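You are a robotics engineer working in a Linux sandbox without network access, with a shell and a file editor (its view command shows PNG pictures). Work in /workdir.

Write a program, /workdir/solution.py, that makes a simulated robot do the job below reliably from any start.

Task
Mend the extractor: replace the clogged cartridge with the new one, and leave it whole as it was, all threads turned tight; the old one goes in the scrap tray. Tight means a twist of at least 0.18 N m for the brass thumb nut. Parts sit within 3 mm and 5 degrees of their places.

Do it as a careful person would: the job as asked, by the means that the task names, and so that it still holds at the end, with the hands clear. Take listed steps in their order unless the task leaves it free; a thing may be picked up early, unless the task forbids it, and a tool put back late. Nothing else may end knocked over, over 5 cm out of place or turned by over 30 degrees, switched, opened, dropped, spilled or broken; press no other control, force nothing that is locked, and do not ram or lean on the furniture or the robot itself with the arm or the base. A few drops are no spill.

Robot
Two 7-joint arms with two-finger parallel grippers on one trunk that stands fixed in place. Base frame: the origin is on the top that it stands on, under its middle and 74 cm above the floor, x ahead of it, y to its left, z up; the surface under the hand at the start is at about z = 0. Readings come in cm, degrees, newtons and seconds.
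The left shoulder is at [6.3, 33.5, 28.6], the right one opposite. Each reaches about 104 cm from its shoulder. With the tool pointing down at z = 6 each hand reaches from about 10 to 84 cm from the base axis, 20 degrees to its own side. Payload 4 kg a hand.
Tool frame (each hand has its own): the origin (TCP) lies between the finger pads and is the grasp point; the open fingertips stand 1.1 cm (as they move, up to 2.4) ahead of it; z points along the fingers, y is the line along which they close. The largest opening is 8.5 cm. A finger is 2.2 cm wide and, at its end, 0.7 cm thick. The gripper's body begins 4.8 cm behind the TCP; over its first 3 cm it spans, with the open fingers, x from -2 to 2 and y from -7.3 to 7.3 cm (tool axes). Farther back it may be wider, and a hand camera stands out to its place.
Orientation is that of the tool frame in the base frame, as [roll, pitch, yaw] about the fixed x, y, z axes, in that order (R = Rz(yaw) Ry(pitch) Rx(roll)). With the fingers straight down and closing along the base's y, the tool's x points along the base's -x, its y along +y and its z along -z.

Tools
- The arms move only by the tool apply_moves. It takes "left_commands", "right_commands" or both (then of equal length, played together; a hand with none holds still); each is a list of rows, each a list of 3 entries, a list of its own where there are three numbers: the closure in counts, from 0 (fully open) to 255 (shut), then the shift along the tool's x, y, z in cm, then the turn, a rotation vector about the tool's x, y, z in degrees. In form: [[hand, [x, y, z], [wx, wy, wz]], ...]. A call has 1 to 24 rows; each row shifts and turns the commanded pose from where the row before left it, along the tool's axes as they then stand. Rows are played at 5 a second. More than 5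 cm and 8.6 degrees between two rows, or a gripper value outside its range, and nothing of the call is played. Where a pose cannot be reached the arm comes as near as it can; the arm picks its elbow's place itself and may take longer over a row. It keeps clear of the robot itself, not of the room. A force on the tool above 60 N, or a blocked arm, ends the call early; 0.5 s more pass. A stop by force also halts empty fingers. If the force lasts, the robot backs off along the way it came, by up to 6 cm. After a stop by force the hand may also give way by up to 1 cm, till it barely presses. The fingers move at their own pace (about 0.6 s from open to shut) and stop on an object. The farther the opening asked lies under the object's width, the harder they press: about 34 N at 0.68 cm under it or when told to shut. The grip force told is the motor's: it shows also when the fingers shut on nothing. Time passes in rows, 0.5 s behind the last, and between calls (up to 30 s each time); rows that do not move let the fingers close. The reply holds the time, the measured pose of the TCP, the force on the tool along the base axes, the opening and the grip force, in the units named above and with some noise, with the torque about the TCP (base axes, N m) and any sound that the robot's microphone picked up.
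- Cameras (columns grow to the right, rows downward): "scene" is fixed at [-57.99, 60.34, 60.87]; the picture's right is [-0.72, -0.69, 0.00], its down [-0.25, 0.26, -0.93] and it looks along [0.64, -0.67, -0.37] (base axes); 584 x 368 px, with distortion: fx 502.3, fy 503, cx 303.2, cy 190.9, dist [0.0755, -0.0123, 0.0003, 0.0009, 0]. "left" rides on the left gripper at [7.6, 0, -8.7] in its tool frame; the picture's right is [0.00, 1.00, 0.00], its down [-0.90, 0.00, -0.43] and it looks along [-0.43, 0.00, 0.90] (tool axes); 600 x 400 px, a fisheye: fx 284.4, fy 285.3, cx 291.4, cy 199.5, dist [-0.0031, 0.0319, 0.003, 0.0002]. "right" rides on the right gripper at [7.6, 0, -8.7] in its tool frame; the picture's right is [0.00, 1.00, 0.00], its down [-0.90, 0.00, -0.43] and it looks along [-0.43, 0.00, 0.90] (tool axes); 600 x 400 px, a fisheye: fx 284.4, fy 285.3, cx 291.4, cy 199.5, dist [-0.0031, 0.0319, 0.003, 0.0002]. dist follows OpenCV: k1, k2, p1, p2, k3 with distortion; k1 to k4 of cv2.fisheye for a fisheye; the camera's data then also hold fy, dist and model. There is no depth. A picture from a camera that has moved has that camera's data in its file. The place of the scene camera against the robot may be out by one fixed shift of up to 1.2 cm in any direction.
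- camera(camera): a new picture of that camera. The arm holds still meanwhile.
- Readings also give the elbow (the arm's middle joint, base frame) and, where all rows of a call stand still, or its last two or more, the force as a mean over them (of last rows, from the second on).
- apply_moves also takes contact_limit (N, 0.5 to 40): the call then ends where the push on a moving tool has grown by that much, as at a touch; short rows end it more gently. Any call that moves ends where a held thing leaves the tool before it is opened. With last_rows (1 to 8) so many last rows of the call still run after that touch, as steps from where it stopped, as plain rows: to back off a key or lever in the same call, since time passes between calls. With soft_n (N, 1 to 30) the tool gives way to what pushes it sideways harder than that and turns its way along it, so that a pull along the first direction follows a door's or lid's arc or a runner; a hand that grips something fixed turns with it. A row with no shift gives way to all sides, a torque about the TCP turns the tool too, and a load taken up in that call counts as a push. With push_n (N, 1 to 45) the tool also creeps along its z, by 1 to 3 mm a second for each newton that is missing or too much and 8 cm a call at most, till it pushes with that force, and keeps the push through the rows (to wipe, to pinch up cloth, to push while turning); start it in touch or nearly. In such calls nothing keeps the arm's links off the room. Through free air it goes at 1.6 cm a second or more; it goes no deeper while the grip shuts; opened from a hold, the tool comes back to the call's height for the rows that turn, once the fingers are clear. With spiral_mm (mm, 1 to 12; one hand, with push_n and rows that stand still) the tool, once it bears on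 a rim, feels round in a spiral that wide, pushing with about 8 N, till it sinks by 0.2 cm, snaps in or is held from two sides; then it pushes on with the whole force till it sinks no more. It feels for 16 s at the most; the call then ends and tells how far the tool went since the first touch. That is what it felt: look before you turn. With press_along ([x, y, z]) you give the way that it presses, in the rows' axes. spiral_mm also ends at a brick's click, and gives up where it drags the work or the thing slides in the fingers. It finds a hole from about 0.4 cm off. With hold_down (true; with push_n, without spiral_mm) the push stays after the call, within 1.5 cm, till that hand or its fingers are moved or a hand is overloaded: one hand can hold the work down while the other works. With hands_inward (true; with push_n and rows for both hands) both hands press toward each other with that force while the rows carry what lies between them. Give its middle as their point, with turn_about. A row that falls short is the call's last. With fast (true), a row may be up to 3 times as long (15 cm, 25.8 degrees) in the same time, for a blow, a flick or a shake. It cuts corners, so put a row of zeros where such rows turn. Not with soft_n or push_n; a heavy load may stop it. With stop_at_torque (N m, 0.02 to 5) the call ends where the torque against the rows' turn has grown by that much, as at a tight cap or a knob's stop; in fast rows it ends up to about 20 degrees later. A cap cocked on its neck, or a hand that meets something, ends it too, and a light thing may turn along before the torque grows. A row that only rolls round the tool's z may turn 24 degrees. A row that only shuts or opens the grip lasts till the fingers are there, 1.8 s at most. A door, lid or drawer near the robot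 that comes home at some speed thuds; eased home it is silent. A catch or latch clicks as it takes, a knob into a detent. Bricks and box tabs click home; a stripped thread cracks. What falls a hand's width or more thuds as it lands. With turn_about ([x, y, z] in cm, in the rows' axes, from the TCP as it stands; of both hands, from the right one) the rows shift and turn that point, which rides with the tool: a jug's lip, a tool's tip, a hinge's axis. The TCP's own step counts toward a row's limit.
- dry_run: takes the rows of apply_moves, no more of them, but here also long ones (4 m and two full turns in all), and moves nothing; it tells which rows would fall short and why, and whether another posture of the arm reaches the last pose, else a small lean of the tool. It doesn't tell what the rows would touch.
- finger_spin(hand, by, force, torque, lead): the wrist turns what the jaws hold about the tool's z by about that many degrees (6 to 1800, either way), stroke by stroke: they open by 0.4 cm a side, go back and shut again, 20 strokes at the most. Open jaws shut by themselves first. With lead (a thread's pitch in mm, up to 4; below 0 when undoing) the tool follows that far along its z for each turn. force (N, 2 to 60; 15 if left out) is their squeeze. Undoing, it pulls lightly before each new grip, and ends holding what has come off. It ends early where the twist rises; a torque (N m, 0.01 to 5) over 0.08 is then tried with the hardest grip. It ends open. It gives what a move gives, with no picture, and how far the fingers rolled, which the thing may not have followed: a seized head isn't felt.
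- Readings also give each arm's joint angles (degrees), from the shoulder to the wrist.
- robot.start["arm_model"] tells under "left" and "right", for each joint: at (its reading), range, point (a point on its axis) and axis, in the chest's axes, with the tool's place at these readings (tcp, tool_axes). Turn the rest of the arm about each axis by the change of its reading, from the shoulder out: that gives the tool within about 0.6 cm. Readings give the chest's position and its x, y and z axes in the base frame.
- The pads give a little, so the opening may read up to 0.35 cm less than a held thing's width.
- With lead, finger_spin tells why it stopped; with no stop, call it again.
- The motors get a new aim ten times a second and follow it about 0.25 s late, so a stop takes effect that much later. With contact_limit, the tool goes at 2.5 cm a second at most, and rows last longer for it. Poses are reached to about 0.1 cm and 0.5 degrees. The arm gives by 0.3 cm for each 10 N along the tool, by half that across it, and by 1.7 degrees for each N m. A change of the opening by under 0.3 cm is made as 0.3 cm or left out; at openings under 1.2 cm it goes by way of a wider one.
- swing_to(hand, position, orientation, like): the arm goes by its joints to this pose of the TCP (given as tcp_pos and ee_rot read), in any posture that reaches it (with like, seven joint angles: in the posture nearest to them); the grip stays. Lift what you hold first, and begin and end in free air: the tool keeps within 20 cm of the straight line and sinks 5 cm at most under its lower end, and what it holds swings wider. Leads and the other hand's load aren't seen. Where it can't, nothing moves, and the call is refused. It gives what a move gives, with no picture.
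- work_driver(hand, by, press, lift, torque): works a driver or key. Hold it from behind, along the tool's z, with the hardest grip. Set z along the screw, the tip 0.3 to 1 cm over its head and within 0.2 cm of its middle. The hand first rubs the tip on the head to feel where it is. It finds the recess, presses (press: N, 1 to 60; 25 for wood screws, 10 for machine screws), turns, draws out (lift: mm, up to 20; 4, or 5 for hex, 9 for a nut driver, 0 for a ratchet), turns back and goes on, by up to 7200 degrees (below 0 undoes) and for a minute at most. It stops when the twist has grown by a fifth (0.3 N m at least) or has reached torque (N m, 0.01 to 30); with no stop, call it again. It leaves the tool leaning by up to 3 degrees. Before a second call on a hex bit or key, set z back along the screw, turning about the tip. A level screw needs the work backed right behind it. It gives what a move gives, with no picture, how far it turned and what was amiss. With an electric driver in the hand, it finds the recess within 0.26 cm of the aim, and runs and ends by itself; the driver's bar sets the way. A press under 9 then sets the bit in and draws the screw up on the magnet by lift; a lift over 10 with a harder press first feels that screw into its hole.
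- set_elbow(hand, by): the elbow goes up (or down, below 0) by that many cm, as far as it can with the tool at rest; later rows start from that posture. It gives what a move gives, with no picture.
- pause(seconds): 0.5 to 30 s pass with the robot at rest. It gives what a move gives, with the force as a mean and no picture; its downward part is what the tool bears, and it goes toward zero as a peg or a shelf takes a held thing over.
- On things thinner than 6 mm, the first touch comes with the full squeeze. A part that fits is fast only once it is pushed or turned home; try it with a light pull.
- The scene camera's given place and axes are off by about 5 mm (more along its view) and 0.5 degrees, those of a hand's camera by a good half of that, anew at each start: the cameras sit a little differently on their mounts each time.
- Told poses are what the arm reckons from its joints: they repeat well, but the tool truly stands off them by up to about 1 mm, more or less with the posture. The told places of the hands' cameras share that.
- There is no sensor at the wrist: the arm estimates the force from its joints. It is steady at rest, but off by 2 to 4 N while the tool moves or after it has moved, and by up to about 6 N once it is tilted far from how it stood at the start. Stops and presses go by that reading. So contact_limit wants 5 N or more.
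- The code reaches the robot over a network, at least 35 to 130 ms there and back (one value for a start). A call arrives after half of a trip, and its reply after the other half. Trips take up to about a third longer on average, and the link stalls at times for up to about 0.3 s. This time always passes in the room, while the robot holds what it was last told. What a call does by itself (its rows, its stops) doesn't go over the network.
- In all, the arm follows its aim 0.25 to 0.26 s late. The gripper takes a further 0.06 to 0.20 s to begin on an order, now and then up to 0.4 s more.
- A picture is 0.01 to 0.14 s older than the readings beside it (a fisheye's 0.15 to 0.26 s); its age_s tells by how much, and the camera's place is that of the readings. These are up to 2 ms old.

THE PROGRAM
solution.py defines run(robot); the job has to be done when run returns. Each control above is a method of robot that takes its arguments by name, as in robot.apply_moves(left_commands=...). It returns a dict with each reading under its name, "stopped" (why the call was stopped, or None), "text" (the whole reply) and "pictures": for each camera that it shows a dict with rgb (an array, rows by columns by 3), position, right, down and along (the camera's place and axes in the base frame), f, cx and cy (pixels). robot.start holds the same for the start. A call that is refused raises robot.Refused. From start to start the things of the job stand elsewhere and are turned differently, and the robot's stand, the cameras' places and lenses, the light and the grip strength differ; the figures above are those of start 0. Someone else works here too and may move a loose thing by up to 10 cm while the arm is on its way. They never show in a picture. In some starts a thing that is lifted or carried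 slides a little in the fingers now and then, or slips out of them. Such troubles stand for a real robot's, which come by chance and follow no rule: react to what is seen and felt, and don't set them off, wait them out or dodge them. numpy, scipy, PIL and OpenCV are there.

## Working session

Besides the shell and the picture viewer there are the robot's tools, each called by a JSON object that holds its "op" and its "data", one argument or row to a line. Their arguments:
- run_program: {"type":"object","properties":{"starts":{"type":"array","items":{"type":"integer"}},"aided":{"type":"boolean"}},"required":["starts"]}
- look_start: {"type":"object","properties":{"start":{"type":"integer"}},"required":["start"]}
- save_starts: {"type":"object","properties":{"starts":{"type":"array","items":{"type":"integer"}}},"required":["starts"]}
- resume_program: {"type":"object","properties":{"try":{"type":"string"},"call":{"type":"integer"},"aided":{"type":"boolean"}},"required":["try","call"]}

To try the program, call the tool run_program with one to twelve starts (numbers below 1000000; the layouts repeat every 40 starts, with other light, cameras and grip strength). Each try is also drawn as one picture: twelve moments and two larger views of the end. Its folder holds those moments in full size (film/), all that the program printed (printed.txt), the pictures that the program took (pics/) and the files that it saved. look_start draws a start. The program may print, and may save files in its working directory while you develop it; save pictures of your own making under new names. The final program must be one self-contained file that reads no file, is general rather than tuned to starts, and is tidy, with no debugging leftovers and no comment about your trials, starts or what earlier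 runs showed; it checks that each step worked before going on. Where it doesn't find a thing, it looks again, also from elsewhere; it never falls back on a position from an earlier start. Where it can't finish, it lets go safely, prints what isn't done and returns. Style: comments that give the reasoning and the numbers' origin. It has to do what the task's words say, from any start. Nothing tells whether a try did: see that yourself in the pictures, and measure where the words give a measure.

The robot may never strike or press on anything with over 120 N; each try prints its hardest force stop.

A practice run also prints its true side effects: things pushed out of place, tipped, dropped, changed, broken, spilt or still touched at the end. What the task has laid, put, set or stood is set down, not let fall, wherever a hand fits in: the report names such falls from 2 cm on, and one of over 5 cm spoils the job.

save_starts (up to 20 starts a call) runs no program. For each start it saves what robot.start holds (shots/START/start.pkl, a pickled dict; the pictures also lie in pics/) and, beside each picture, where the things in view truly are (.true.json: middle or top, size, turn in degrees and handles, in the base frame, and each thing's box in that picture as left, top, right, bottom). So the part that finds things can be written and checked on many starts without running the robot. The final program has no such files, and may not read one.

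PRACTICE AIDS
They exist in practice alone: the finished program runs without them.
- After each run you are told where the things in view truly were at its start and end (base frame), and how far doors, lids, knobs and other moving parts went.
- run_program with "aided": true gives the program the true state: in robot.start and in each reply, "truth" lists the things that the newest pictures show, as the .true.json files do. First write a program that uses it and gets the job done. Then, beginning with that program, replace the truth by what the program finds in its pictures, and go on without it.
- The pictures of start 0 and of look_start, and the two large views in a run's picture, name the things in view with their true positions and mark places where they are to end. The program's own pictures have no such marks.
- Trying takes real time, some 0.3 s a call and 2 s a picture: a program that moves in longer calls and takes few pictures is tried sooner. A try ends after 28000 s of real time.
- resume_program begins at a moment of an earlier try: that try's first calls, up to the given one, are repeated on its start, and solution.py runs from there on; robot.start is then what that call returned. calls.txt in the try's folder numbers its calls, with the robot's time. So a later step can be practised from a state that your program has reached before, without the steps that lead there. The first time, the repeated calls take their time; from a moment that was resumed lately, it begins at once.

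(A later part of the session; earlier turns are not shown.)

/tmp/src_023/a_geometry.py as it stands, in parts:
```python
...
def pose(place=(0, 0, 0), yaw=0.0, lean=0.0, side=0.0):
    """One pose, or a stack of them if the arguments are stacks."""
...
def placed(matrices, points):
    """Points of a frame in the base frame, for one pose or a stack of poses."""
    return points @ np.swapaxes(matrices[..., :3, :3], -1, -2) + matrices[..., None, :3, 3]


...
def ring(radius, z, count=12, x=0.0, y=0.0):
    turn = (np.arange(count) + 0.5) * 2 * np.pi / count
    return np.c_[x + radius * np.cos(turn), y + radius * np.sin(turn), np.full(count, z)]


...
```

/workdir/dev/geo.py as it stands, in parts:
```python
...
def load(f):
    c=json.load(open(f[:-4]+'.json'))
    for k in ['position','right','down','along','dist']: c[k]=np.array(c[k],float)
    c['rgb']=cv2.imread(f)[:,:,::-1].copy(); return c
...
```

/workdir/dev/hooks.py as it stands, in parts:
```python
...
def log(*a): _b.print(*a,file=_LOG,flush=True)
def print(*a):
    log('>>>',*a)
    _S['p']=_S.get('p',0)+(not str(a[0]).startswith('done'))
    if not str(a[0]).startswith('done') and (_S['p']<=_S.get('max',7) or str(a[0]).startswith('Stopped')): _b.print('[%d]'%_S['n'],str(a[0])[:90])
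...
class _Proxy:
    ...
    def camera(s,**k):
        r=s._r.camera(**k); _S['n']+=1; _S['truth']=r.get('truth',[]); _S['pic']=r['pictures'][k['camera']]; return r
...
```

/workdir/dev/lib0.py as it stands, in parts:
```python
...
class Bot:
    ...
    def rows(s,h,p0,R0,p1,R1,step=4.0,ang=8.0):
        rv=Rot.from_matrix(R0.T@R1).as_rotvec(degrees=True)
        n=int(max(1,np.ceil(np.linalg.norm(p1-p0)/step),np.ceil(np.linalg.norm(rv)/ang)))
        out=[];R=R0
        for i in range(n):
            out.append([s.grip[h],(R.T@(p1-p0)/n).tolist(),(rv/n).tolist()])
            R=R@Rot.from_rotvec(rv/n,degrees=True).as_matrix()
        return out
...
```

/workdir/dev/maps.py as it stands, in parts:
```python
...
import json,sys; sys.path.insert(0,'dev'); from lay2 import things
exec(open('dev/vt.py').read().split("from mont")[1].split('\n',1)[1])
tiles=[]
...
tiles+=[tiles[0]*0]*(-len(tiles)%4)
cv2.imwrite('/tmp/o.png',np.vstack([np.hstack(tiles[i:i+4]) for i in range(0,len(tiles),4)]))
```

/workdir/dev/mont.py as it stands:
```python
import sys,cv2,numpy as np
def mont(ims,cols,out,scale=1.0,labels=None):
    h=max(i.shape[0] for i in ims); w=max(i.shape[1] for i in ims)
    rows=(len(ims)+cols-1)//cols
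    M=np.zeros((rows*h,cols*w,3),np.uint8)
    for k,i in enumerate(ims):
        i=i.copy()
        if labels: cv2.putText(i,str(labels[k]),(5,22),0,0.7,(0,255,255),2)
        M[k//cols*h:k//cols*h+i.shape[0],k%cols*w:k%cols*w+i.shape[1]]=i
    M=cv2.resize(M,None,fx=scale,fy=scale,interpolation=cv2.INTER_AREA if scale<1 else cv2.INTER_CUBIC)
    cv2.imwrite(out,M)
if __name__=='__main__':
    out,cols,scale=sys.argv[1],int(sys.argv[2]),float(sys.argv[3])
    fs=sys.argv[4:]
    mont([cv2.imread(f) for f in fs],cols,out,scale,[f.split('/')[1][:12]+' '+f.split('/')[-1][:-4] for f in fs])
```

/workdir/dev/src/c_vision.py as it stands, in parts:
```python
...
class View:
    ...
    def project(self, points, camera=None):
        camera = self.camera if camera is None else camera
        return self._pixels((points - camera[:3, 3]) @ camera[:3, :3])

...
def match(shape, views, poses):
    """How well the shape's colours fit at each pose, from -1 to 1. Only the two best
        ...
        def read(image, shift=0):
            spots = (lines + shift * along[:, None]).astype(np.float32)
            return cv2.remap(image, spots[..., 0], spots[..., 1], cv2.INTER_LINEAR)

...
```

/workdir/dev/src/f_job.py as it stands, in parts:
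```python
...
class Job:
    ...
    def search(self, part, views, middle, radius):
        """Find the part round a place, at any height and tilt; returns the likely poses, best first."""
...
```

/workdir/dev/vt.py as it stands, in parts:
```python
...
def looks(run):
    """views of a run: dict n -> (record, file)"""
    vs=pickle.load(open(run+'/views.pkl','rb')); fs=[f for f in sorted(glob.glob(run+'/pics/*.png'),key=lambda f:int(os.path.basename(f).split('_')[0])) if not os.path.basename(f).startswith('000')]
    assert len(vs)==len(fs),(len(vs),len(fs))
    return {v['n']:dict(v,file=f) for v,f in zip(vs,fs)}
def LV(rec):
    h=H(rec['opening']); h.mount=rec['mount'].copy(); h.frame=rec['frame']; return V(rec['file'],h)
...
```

```bash
cd /workdir && cat > dev/nutset.py <<'E'
exec(open('dev/vt.py').read())
import re
S=[]
for run in sorted(glob.glob('runs/02[3-9]_start*')+glob.glob('runs/03*_start*')):
    L=looks(run); ns=list(L); last=[]; ex=False; seen=[]
    for l in open(run+'/log.txt'):
        m=re.match(r'\s+(\d+) LOOK',l)
        if m: last.append(int(m.group(1)))
        if l.startswith('# examine_nut'): ex=True
        if l.startswith('   = locate') and ex:
            ex=False; tr=re.search(r'TRUE \[(.*?)\] y(\S+) t(\d+)',l)
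            if not tr: continue
            c=np.array(tr.group(1).split(','),float); t=int(tr.group(3))
            if any(np.linalg.norm(c-c0)<1.5 and t==t0 for c0,t0 in seen): continue
            seen.append((c,t)); name=l.split('locate ')[1].split(' [')[0]
            recs=[L[n] for n in last[-3:]]
            S.append(dict(run=run,n=last[-1],recs=recs,centre=c,yaw=float(tr.group(2)),tilt=t,name=name))
pickle.dump(S,open('/tmp/nutset.pkl','wb'))
import collections; print(len(S),collections.Counter((s['tilt'],s['centre'][2]) for s in S))
E
python3 dev/nutset.py; python3 - <<'E'
exec(open('dev/vt.py').read())
S=pickle.load(open('/tmp/nutset.pkl','rb')); rows=[]
pick=[]
for t,k in ((0,3),(41,3),(90,1),(180,2)):
    c=[s for s in S if abs(s['tilt']-t)<5]; pick+=c[::max(1,len(c)//k)][:k]
for s in pick:
    r=[]
    for rec in s['recs']:
        v=LV(rec); c=v.project(s['centre'][None])[0].astype(int)+60
        P=lambda a:np.pad(a,((60,60),(60,60))+((0,0),)*(a.ndim-2))[c[1]-34:c[1]+34,c[0]-34:c[0]+34]
        a=cv2.resize(P(v.rgb)[:,:,::-1].astype(np.uint8),(170,170),interpolation=cv2.INTER_CUBIC); b=cv2.resize(P(v.votes[6]),(170,170))
        cs,_=cv2.findContours((b>0).astype(np.uint8),cv2.RETR_LIST,cv2.CHAIN_APPROX_NONE); cv2.drawContours(a,cs,-1,(255,0,0),1); r.append(a)
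    cv2.putText(r[0],str(s['tilt']),(3,15),0,.5,(255,255,255)); rows.append(np.hstack(r))
rows+=[rows[0]*0]*(-len(rows)%3)
cv2.imwrite('/tmp/o.png',np.vstack([np.hstack(rows[i:i+3]) for i in range(0,len(rows),3)]))
E
```

```text
95 Counter({(0, np.float64(0.8)): 49, (41, np.float64(1.0)): 27, (90, np.float64(1.2)): 8, (180, np.float64(0.8)): 5, (0, np.float64(7.0)): 3, (0, np.float64(1.2)): 2, (0, np.float64(6.9)): 1})
```

View /tmp/o.png

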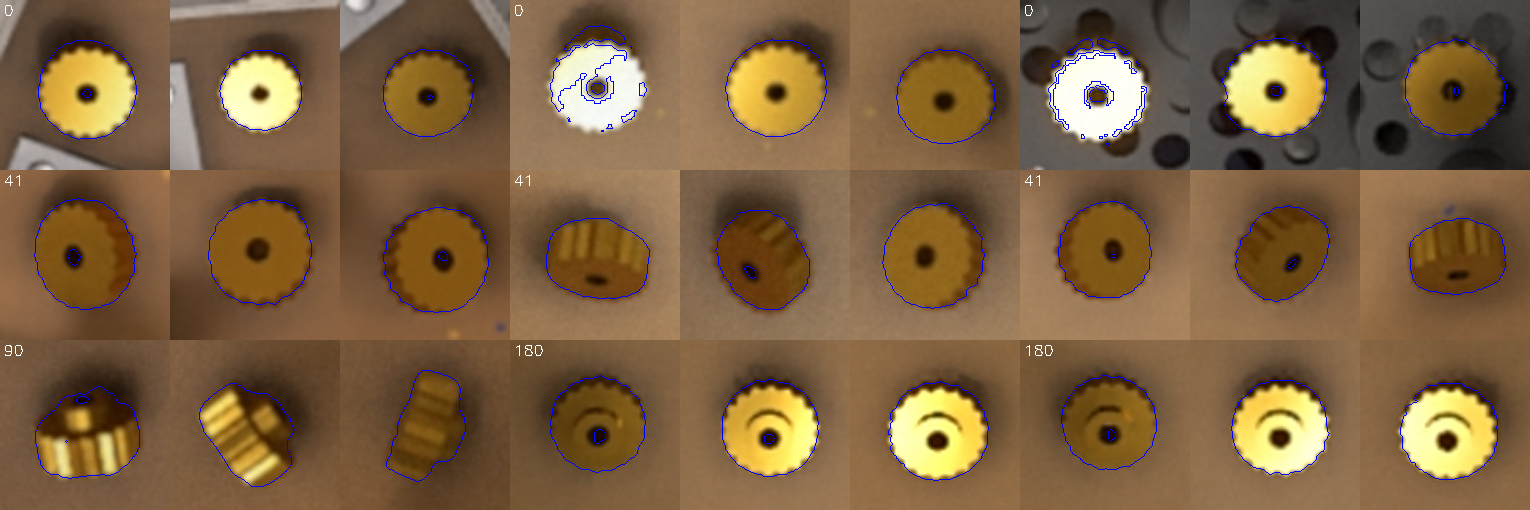

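```bash
cd /workdir && cat > dev/nutcls.py <<'E'
exec(open('dev/vt.py').read())
S=pickle.load(open('/tmp/nutset.pkl','rb'))
sel=[s for s in S if s['tilt']==0 and s['centre'][2]<1][::4]+[s for s in S if s['tilt']==41][::3]+[s for s in S if s['tilt']==90][::2]+[s for s in S if s['tilt']==180]
def fitall(views,head,R,on_table=True):
    PIECES=[np.vstack([ring(radius,z,24) for z in ends]) for radius,ends in ((R,(0.5,1.5)),(0.7,(0,0.5)))]
    def unc(where):
        total=0
        for view in views:
            mask=np.zeros(view.clear.shape,np.uint8)
            for piece in PIECES:
                cv2.fillConvexPoly(mask,cv2.convexHull((16*view.project(placed(where,piece))).astype(np.int32)),1,shift=4)
            total-=view.votes[6][mask>0].sum()
        return total
    res={}
    for yaw,lean,height in [(0,0,1.0),(0,180,0.5)]+[(yaw,lean,1.25) for yaw in range(0,360,90) for lean in (41,90)]:
        def lying(st): return pose(np.r_[st[:2],height if on_table else st[2]],st[3],lean)@pose((0,0,-1))
        sim=np.r_[head,yaw]+np.vstack([np.zeros(4),np.diag([.3,.3,.3,30])])
        r=optimize.minimize(lambda st:unc(lying(st)),sim[0],method='Nelder-Mead',options={'initial_simplex':sim,'maxfev':120})
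        res[lean]=min(res.get(lean,0),r.fun)
    return res
for s in sel:
    vs=[LV(r) for r in s['recs']]; line='%s %3d '%(s['run'][5:],s['tilt'])
    for R in (1.31,1.37):
        r=fitall(vs,s['centre'],R); b=min(r.values()); line+=' | '+' '.join('%3.0f'%(1000*(1-r[k]/b)) for k in (0,41,90,180))
    print(line,flush=True)
E
python3 dev/nutcls.py
```

```text
023_start2   0  |  20   0 237 124 |  22   0 228 121
024_start15   0  |   7   0 242 114 |   0   7 229 106
025_start13   0  |  13   0 219 119 |   0   2 196 104
025_start19   0  |  18   0 243 129 |   5   0 231 117
025_start19   0  |   4   0 158  84 |   2   0 125  74
025_start19   0  |  14   0 182  92 |   0  12 144  87
025_start30   0  |   9   0 196  98 |   0   2 191 104
025_start37   0  |  16   0 230 124 |   9   0 208 108
025_start39   0  |   0  13 197 108 |   0  19 165  81
025_start39   0  |  11   0 226 112 |   8   0 201  95
025_start6   0  |  18   0 240 120 |  11   0 218 107
025_start6   0  |   5   0 165 129 |   0   3  98 104
025_start6   0  |  17   0 229 122 |   1   0 195  96
024_start8  41  |   0   1 211 112 |   0   8 190  88
025_start13  41  |  81   0 127 122 | 116   0 106 130
025_start19  41  |  37   0 167  57 |  43   0 154  42
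025_start24  41  |  73   0 125  97 | 110   0  94  97
025_start37  41  |  87   0 139 132 | 125   0 125 152
025_start39  41  |  20   0 176  45 |  42   0 143  32
025_start39  41  |  73   0 142 111 |  99   0 118 110
025_start39  41  |  56   0 165 101 |  80   0 131  82
025_start6  41  |  53   0 164  88 |  67   0 153  91
023_start3  90  | 297 157   0 359 | 375 192   0 411
023_start3  90  | 329 252   0 387 | 396 294   0 429
024_start8  90  | 296 180   0 341 | 380 222   0 406
025_start6  90  | 397 261   0 428 | 489 308   0 502
025_start6 180  |   0  40 234  22 |  11  45 225   0
025_start6 180  |  15  57 213   0 |  37  77 209   0
025_start6 180  |   3  43 224   0 |  26  51 214   0
025_start6 180  |   0  37 215   7 |  16  43 206   0
025_start6 180  |   9  45 226   0 |  31  55 216   0
```

```bash
cd /workdir && cat > dev/nutcls.py <<'E'
exec(open('dev/vt.py').read())
S=pickle.load(open('/tmp/nutset.pkl','rb'))
sel=[s for s in S if s['tilt']==0 and s['centre'][2]<1][::4]+[s for s in S if s['tilt']==41][::3]+[s for s in S if s['tilt']==90][::2]+[s for s in S if s['tilt']==180]
def fitall(views,head,R,W,on_table=True):
    PIECES=[np.vstack([ring(radius,z,24) for z in ends]) for radius,ends in ((R,(0.5,1.5)),(0.7,(0,0.5)))]
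    darks=[]
    for v in views:
        light=v.rgb[...,0]
        darks.append(1-cv2.GaussianBlur(light,(0,0),2)/(cv2.medianBlur(light.astype(np.uint8),21)+6.0))
    def unc(where):
        total=0; bore=placed(where,np.array([[0,0,0],[0,0,1.5]])); bore=bore[bore[:,2].argmax()][None]
        for view,dark in zip(views,darks):
            mask=np.zeros(view.clear.shape,np.uint8)
            for piece in PIECES:
                cv2.fillConvexPoly(mask,cv2.convexHull((16*view.project(placed(where,piece))).astype(np.int32)),1,shift=4)
            total-=view.votes[6][mask>0].sum()
            total-=W*ndimage.map_coordinates(dark,view.project(bore)[:,::-1].T,order=1)[0]
        return total
    res={}
    for yaw,lean,height in [(0,0,1.0),(0,180,0.5)]+[(yaw,lean,1.25) for yaw in range(0,360,90) for lean in (41,90)]:
        def lying(st): return pose(np.r_[st[:2],height if on_table else st[2]],st[3],lean)@pose((0,0,-1))
        sim=np.r_[head,yaw]+np.vstack([np.zeros(4),np.diag([.3,.3,.3,30])])
        r=optimize.minimize(lambda st:unc(lying(st)),sim[0],method='Nelder-Mead',options={'initial_simplex':sim,'maxfev':120})
        res[lean]=min(res.get(lean,0),r.fun)
    return res
for s in sel:
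    vs=[LV(r) for r in s['recs']]; line='%s %3d '%(s['run'][10:],s['tilt'])
    for R,W in ((1.35,300),(1.35,800)):
        r=fitall(vs,s['centre'],R,W); b=min(r.values()); line+=' | '+' '.join('%3.0f'%(1000*(1-r[k]/b)) for k in (0,41,90,180))
    print(line,flush=True)
E
python3 dev/nutcls.py
```

```text
tart2   0  |   0  66 256 100 |   0 116 233  90
tart15   0  |   0  75 256 107 |   0 131 229  98
tart13   0  |   0 100 251  97 |   0 131 206  81
tart19   0  |   0  70 255 113 |   0 114 219  92
tart19   0  |   0  72 172  96 |   0 122 177  82
tart19   0  |   0  93 195 101 |   0 120 190  90
tart30   0  |   0  80 247 106 |   0 126 232  94
tart37   0  |   0  71 256 106 |   0 125 241  92
tart39   0  |   0  89 238 100 |   0 113 227  88
tart39   0  |   0  64 227 104 |   0 106 208  93
tart6   0  |   0  74 243 106 |   0 129 223  94
tart6   0  |   0 101 190 119 |   0 108 188  96
tart6   0  |   0  54 239 111 |   0 102 235 100
tart8  41  |  46   0 230 169 |  84   0 218 194
tart13  41  | 190   0 118 207 | 200   0 115 189
tart19  41  | 116   0 154 153 | 143   0 140 176
tart24  41  | 156   0 105 180 | 167   0 105 181
tart37  41  | 184   0 128 205 | 188   0 120 185
tart39  41  |  95   0 166 141 | 111   0 144 150
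tart39  41  | 144   0 120 180 | 151   0 112 171
tart39  41  | 130   0 145 170 | 149   0 138 178
tart6  41  | 137   0 148 174 | 172   0 139 186
tart3  90  | 378 218   0 429 | 379 253   0 450
tart3  90  | 484 319   0 475 | 560 361   0 489
tart8  90  | 390 229   0 401 | 427 251   0 417
tart6  90  | 529 342   0 509 | 606 374   0 532
tart6 180  |   3 122 228   0 |  10 110 198   0
tart6 180  |  28 142 242   0 |  24 125 205   0
tart6 180  |  21 126 221   0 |  19 108 186   0
tart6 180  |  12 114 219   0 |  15 104 195   0
tart6 180  |  23 138 223   0 |  21 120 186   0
```

```bash
cd /workdir && sed -i 's/((1.35,300),(1.35,800))/((1.42,500),(1.48,500))/; s/\[::4\]/[1::5]/; s/\[::3\]/[1::5]/' dev/nutcls.py && python3 dev/nutcls.py
```

```text
tart7   0  |   0  70 213  52 |   2  50 156   0
tart13   0  |   0  98 232  70 |   0  63 191  21
tart13   0  |   0 107 215  52 |   0  67 181   8
tart19   0  |   0  79 136  60 |   0  50  67   7
tart24   0  |   0 107 235  82 |   0  80 194  35
tart37   0  |   0 109 102  67 |  10  54   9   0
tart39   0  |   0  76 179  56 |   0  46 131  10
tart39   0  |   0  86 193  71 |   0  61 143  22
tart6   0  |   0  91 232  78 |   0  64 174  32
tart6   0  |   0  93 197  71 |   0  64 155  21
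tart13  41  | 196   0 118 209 | 207   0  92 205
tart19  41  | 142   0 135 181 | 150   0 116 181
tart30  41  | 158   0  67 177 | 174   0  35 182
tart39  41  |  41   0 167 136 |  29   0 121 100
tart39  41  | 144   0 111 171 | 147   0  65 162
tart6  41  | 148   0 121 183 | 157   0  88 175
tart3  90  | 446 253   0 484 | 535 291   0 543
tart3  90  | 625 412   0 555 | 683 437   0 583
tart8  90  | 500 275   0 466 | 585 317   0 530
tart6  90  | 671 401   0 597 | 764 437   0 670
tart6 180  |  31 104 203   0 |  45  66 160   0
tart6 180  |  40 116 207   0 |  48  71 160   0
tart6 180  |  41  90 180   0 |  48  46 130   0
tart6 180  |  34  86 188   0 |  46  43 146   0
tart6 180  |  36 103 177   0 |  46  52 127   0
```

```bash
cd /workdir && python3 dev/att.py 0: runs/025_start{6,19,39} | grep -vE "(first|second) +t[0-9]+/[0-9]+ @\S+ e0\.[0-4] pick [lr][-0-9.,]+ aside$" | cut -c1-130 | awk 'NR<=62'; grep -nE "stopped|force on|above" runs/025_start39/log.txt | grep -v ">>>" | cut -c1-260 | head -3
```

```text
== runs/025_start6
 !done: find things
49 first  t0/0 @35.0,10.8,7.0 e0.1 pick l-37.6,0. aside DROP
734 first  t41/41 @48.4,-8.5,1.0 e0.1 pick l180,0 aside !slip
776 first  t0/180 @45.5,-12.9,0.8 e0.1 !done: put first nut on table
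780 second t0/0 @35.0,29.2,7.0 e0.1 pick l-7.6,0. aside !slip
1128 second t0/0 @38.7,58.4,0.8 e0.1 !done: put second nut on table
1132 grille t0/0 @35.0,20.0,6.9 e0.1 pick l0,0 aside DROP
1178 grille t24/24 @37.9,3.1,4.0 e0.0 pick l0,24 aside
1207 grille t0/0 @36.5,-4.1,1.2 e0.1 !done: put grille on table
1211 prefil t0/0 @35.0,20.0,4.5 e0.1 pick l-24.3,0. aside DROP
1254 prefil t3/4 @22.7,13.4,1.5 e0.1 pick l-49.7,2. aside
1280 prefil t0/0 @20.0,3.6,1.1 e0.1 !done: put prefilter on table
1284 old ca t0/0 @35.0,20.0,1.9 e0.1 pick l-24.3,0. DROP
1328 old ca t13/12 @28.3,1.4,3.2 e0.1 pick l0,12
1360 old ca t0/0 @18.7,-14.8,1.9 e0.1 !done: put old cartridge in scrap
1365 new ca t0/0 @23.6,41.5,1.5 e0.1 pick l26.,12. insert DROP
1408 new ca t3/2 @21.7,23.9,1.8 e0.1 pick r74.6,0. insert
1440 new ca t0/0 @35.0,19.9,1.9 e0.1 !done: put new cartridge in its place
1444 prefil t0/0 @20.0,3.6,1.1 e0.2 pick r69.2,0. insert DROP DROP !dev drop held aside
1477 prefil t0/0 @14.0,15.7,1.1 e0.2 pick r80.7,0. insert
1507 prefil t0/0 @35.0,20.0,4.5 e0.1 !done: put prefilter in its place
1513 grille t0/0 @36.6,-4.1,1.2 e0.1 pick l180,0 insert DROP
1556 grille t0/0 @36.4,-2.6,1.2 e0.1 pick l180,0 insert
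1589 grille t0/0 @35.1,20.0,6.9 e0.1 !done: put grille in its place
1593 first  t0/180 @45.5,-12.9,0.8 e0.1 pick l-49.4,0. insert DROP
1637 first  t0/180 @43.2,-7.7,0.8 e0.2 pick l-47.7,0. insert DROP
1680 first  t0/180 @39.9,-0.2,0.8 e0.2 pick l-44.5,0. insert !first nut sits askew in fingers aside
1713 first  t0/180 @24.4,5.3,0.8 e0.1 pick l-56.5,0. !first nut is no longer where it was
1744 first  tnan/180 @24.4,5.3,0.8 e0.2 pick l-116.6,20. aside
1898 first  t41/41 @15.7,4.6,1.0 e0.1 pick r0,0 aside !slip
2490 first  t41/0 @14.8,4.2,0.8 e0.4 pick r0,0 aside !Stopped: first nut can't be put in i
== runs/025_start19
 !done: find things
49 first  t0/0 @25.0,10.8,7.0 e0.1 pick l-49.2,0. aside DROP
959 first  t0/0 @29.7,-0.2,0.8 e0.2 !done: put first nut on table
965 second t0/0 @25.0,29.2,7.0 e0.2 pick r72.8,0. aside DROP
1112 second t41/0 @23.9,15.7,7.0 e0.3 pick r0,0 aside !slip
1158 second t41/0 @34.1,-23.8,0.8 e0.5 pick r0,0 aside
1357 second t0/0 @31.2,-19.6,0.8 e0.1 !done: put second nut on table
1361 grille t0/0 @25.0,20.0,6.9 e0.1 pick l0,4 aside DROP
1404 grille t6/6 @25.6,22.8,7.9 e0.1 pick l0,6 aside
1431 grille t0/0 @12.6,62.1,1.2 e0.1 !done: put grille on table
1439 prefil t0/0 @25.0,20.0,4.5 e0.2 pick r70.1,0. aside DROP
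1486 prefil t1/0 @23.9,17.3,6.8 e0.2 pick r70.3,0. aside
1517 prefil t0/0 @36.6,-9.9,1.1 e0.2 !done: put prefilter on table
1521 old ca t0/0 @25.0,20.0,1.9 e0.2 pick r70.1,2. DROP
1565 old ca t30/30 @18.3,8.2,4.2 e0.1 pick r180,-16
1599 old ca t0/0 @16.6,-9.7,1.9 e0.1 !done: put old cartridge in scrap
1606 new ca t0/0 @24.0,49.9,1.5 e0.0 pick l43.2,4. insert DROP
1652 new ca t0/0 @24.6,44.6,1.5 e0.1 pick l32.1,8. insert
1684 new ca t0/0 @25.0,20.0,1.9 e0.1 !done: put new cartridge in its place
1691 prefil t0/0 @36.6,-9.9,1.1 e0.2 pick r36.8,0. insert DROP
1738 prefil t19/19 @20.4,4.9,3.0 e0.2 pick r0,20 insert
1780 prefil t0/0 @25.1,20.1,4.5 e0.3 !done: put prefilter in its place
1786 grille t0/0 @12.6,62.1,1.2 e0.1 pick l180,2 insert !slip
1830 grille tnan/0 @15.4,58.1,1.2 e0.1 pick l0,2 insert
1860 grille t0/0 @24.9,20.0,6.9 e0.1 !done: put grille in its place
1864 first  t0/0 @29.7,-0.2,0.8 e0.2 pick l-54.2,0. insert DROP
2675 first  t41/0 @13.0,5.2,0.8 e0.3 pick r0,0 aside !slip
2717 first  t90/90 @11.8,5.8,1.2 e0.2 pick r0,20 aside !right arm was held up: it fell short aside
2832 first  t41/0 @30.5,-25.0,0.8 e0.3 pick r0,2 aside !Stopped: first nut can't be put in i
490:  352 r apply n7 c130 ['contact_limit'] t614 [ 31.18 -15.1    8.63 109.   -30.     0.5 ] F [0.8, -1.5, 1.0] Mz -0.19 w 4.15 0.1 el64 q567 -38 30 135 ["stopped in row 7 (right hand): the force on the tool changed by as much as was asked; the commanded pose 
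570:  392 r apply n4 c255 ['contact_limit'] t668 [ 30.52 -14.24   2.92  67.1    0.1    0.  ] F [0.4, 0.0, -0.8] Mz 0.0 w 2.76 34.7 el64 q567 13 16 17 ["stopped in row 3 (right hand): the force on the tool changed by as much as was asked; the commanded pose now
678:  454 l apply n4 c255  t754 [ 30.1  -13.84   6.59 -93.     1.1    0.  ] F [-2.1, 4.0, 1.0] Mz 0.14 w 2.44 34.8 el57 q567 25 53 10 ['stops so far: 1, the hardest at 60 N', 'stopped in row 4 (left hand): the force on the tool passed its limit at 60 N (the re/workdir/dev/att.py:9: RuntimeWarning: invalid value encountered in arccos
  v=np.array(re.search(r'\[(.*?)\]',l).group(1).split(),float); t=np.degrees(np.arccos(Rotation.from_euler('ZYX',v[3:],degrees=True).as_matrix()[2,2]))
```

```bash
cd /workdir && sed -n '664,684p' runs/025_start39/log.txt | cut -c1-175; python3 dev/att.py 1:12 runs/025_start39 2>/dev/null | cut -c1-140; grep -n -B3 "held up" runs/025_start19/log.txt | cut -c1-420 | head -5;  grep -n -B22 "sits askew" runs/025_start6/log.txt | grep -E "load|fit|climb" | cut -c1-175
```

```text
  444 LOOK left
  445 l apply n1 c130  t741 [ 30.15 -14.32   7.55 -92.6   -0.2    0.3 ] F [0.3, 1.0, 1.9] Mz 0.32 w 4.15 0.1 el57 q567 25 52 10 
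  446 l apply n17 c130 ['contact_limit'] t745 [ 30.2  -14.35   2.67 -92.7   -0.1    0.3 ] F [-1.0, 1.0, 3.1] Mz 0.22 w 4.15 0.1 el55 q567 27 47 9 
  447 l apply n1 c130  t746 [ 30.32 -14.24   2.58 -92.6    0.2   -0.1 ] F [-1.5, 0.8, 2.5] Mz 0.17 w 4.15 0.2 el55 q567 27 47 9 
  448 l apply n1 c130  t746 [ 30.27 -14.28   2.58 -92.6    0.2    0.  ] F [-1.0, 2.0, 2.9] Mz 0.21 w 4.15 0.3 el55 q567 27 47 9 
  449 l apply n1 c130  t747 [ 30.23 -14.27   2.58 -92.9    0.3    0.  ] F [-0.3, 3.2, 2.9] Mz 0.25 w 4.15 0.6 el55 q567 27 47 9 
  450 l apply n1 c255  t749 [ 30.16 -14.29   2.6  -93.2   -0.1    0.2 ] F [0.0, 3.4, 1.5] Mz 0.26 w 2.81 35.1 el55 q567 27 47 9 
  451 l apply n4 c255 ['contact_limit'] t750 [ 30.17 -14.36   4.15 -93.3   -0.3    0.2 ] F [-1.3, 1.4, -0.2] Mz 0.11 w 2.81 34.5 el56 q567 27 48 10 
  452 l apply n1 c255  t751 [ 30.13 -14.31   4.09 -93.3   -0.2    0.2 ] F [-1.2, 1.4, -0.3] Mz 0.13 w 2.81 34.8 el56 q567 27 48 10 
  453 LOOK left
   = load second nut G [  0.01  -0.    -2.8  105.17   0.17   0.15] P [ 30.14 -14.33   1.29  11.87   0.03  -0.1 ] TRUE [30.1, -14.6, 2.5] y-100.0 t41 ERR [ 0.04  0.27 -0.46]
# put_aside second nut on the table
   = grasp left [0 0]
   = grasp left [-67.5   0. ]
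  454 l apply n4 c255  t754 [ 30.1  -13.84   6.59 -93.     1.1    0.  ] F [-2.1, 4.0, 1.0] Mz 0.14 w 2.44 34.8 el57 q567 25 53 10 ['stops so far: 1, the hardest at 60 N', 'sto
  455 l apply n2 c255  t755 [ 30.08 -14.3    4.09 -93.2   -0.4    0.1 ] F [-2.2, 3.8, 7.2] Mz 0.23 w 2.44 34.7 el56 q567 26 48 10 ['stops so far: 1, the hardest at 60 N']
>>> the left arm was held up: stopped in row 4 (left hand): the force on the tool passed its limit at 60 N (the readings are from after the stop); the commanded pose is now th
# let_go
  456 l apply n7 c255 ['contact_limit'] t756 [ 30.07 -14.13   4.94 -93.    -0.2   -0.1 ] F [-1.3, 5.4, 4.0] Mz 0.19 w 2.44 34.8 el56 q567 26 49 10 ['stops so far: 1, the harde
# put_aside second nut on the table
   = grasp left [0 0]
== runs/025_start39
47 first  t0/0 @30.0,-34.2,7.0 e0.2 pick r-2.7,0. aside DROP
196 first  t0/0 @30.4,-11.2,0.8 e0.2 !done: put first nut on table
201 second t0/0 @30.0,-15.8,7.0 e0.2 pick r35.8,0. aside DROP
349 second t41/41 @30.8,-14.7,1.0 e0.3 pick r0,-30 !right hand met something on its way
379 second t0/41 @30.8,-14.7,1.0 e0.4 pick r66.8,0. !second nut is stuck
420 second tnan/41 @30.2,-14.6,1.0 e0.5 pick l-92.9,0. aside !left arm was held up: stopped in row aside !slip
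487 second t41/0 @26.5,-16.4,1.2 e1.1 pick l0,0 !left hand met something on its way d
516 second t41/0 @26.5,-16.4,1.2 e1.0 pick l0,38 !left hand met something on its way d
546 second t41/0 @26.5,-16.4,1.2 e1.1 pick l180,-8 !left arm was held up: it fell short
586 second t41/0 @26.5,-16.4,1.2 e0.3 pick r180,-10 aside
631 second t0/41 @32.7,-6.4,1.0 e0.4 !done: put second nut on table
4979-  2735 r apply n2 c255  t3855 [ 34.59 -22.92   9.62 -38.2    0.    -0.2 ] F [-0.3, 0.5, -0.2] Mz -0.27 w 2.43 41.9 el67 q567 -23 33 -29 
4980-  2736 r apply n7 c255  t3857 [ 33.78 -22.23   9.44 -38.5  -40.8    0.5 ] F [-0.4, 2.1, -2.2] Mz -0.15 w 2.43 41.5 el55 q567 -15 12 -73 ["right hand out of reach, approached as far as the arm can: row 6 (row 6: the arm would meet the robot's body; short by 0.1 cm and 4.0 degrees)"]
4981-  2737 r apply n6 c255  t3858 [ 34.62 -22.79   9.69 -38.1    0.2   -0.2 ] F [1.7, 0.8, -0.8] Mz -0.13 w 2.43 42.2 el67 q567 -22 33 -30 
4982:>>> the right arm was held up: it fell short of a pose
3031-    fit NUT track [ 39.97  -0.53   1.47 -16.44   0.     0.  ] share 0.51 moved [ 0.05 -0.12 -0.    0.    0.    0.  ] 
3032-    climb NUT track [ 39.85  -0.35   1.47 -16.44   0.     0.  ] score 0.70
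3033-    fit NUT track [ 39.71  -0.29   1.47 -16.44   0.     0.  ] share 0.47 moved [-0.14  0.06  0.    0.    0.    0.  ] 
3034-    fit NUT track [ 39.71  -0.29   1.47 -16.44   0.     0.  ] share 0.47 moved [-0.14  0.06  0.    0.    0.    0.  ] 
3035-   = load first nut G [ 0.09 -0.04 -2.76 28.16 -0.09 -0.05] P [ 39.97  -0.53   1.47 -16.44   0.     0.  ] TRUE [39.8, -0.3, 2.2] y150.0 t180 ERR [ 0.17 -0.23  0.02]
3042-    fit NUT track [34.88 10.73  8.41 -9.24 -0.04 -0.14] share 0.38 moved [-0.09 -0.01  0.    0.    0.    0.  ] 
3043-    climb NUT track [34.86 10.87  8.41 -9.24 -0.04 -0.14] score 0.70
3044-    fit NUT track [34.91 10.82  8.41 -9.24 -0.04 -0.14] share 0.36 moved [ 0.05 -0.05  0.    0.    0.    0.  ] 
3045-    fit NUT track [34.9  10.82  8.41 -9.24 -0.04 -0.14] share 0.36 moved [ 0.05 -0.04  0.    0.    0.    0.  ] 
```

```bash
cd /workdir && python3 - <<'E'
exec(open('dev/vt.py').read())
best=[]
for run in ('runs/025_start39','runs/025_start8','runs/025_start6'):
    L=looks(run)
    for n,r in L.items():
        E=r['poses']['extractor']
        if E is None: continue
        c=json.load(open(r['file'][:-4]+'.json')); eye=np.array(c['position'])
        for e in (1,-1):
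            p=placed(E,np.array([[9.2*e,0,4.]]))[0]; d=eye-p; el=np.degrees(np.arcsin(d[2]/np.linalg.norm(d))); loc=E[:3,:3].T@d
            if np.dot(-d,c['along'])/np.linalg.norm(d)>0.75 and loc[0]*e>-2 and np.linalg.norm(d)<26: best.append((el,run,n,p,r))
best.sort(key=lambda b:b[0]); tiles=[]; used=[]
for el,run,n,p,r in best:
    v=LV(r)
    if any(np.linalg.norm(v.camera[:3,3]-u)<8 for u in used): continue
    c=v.project(p[None])[0].astype(int)
    if not v.clear[min(c[1],399),min(c[0],599)]: continue
    used.append(v.camera[:3,3]); a=np.pad(v.rgb,((99,99),(99,99),(0,0)))[c[1]+19:c[1]+179,c[0]+19:c[0]+179]
    tiles.append(cv2.resize(a[:,:,::-1].astype(np.uint8),(400,400),interpolation=cv2.INTER_CUBIC)); print(round(el),run,n)
    if len(tiles)==4: break
cv2.imwrite('/tmp/o.png',np.hstack(tiles))
E
```

```text
23 runs/025_start6 1193
31 runs/025_start39 884
32 runs/025_start6 934
37 runs/025_start39 808
```

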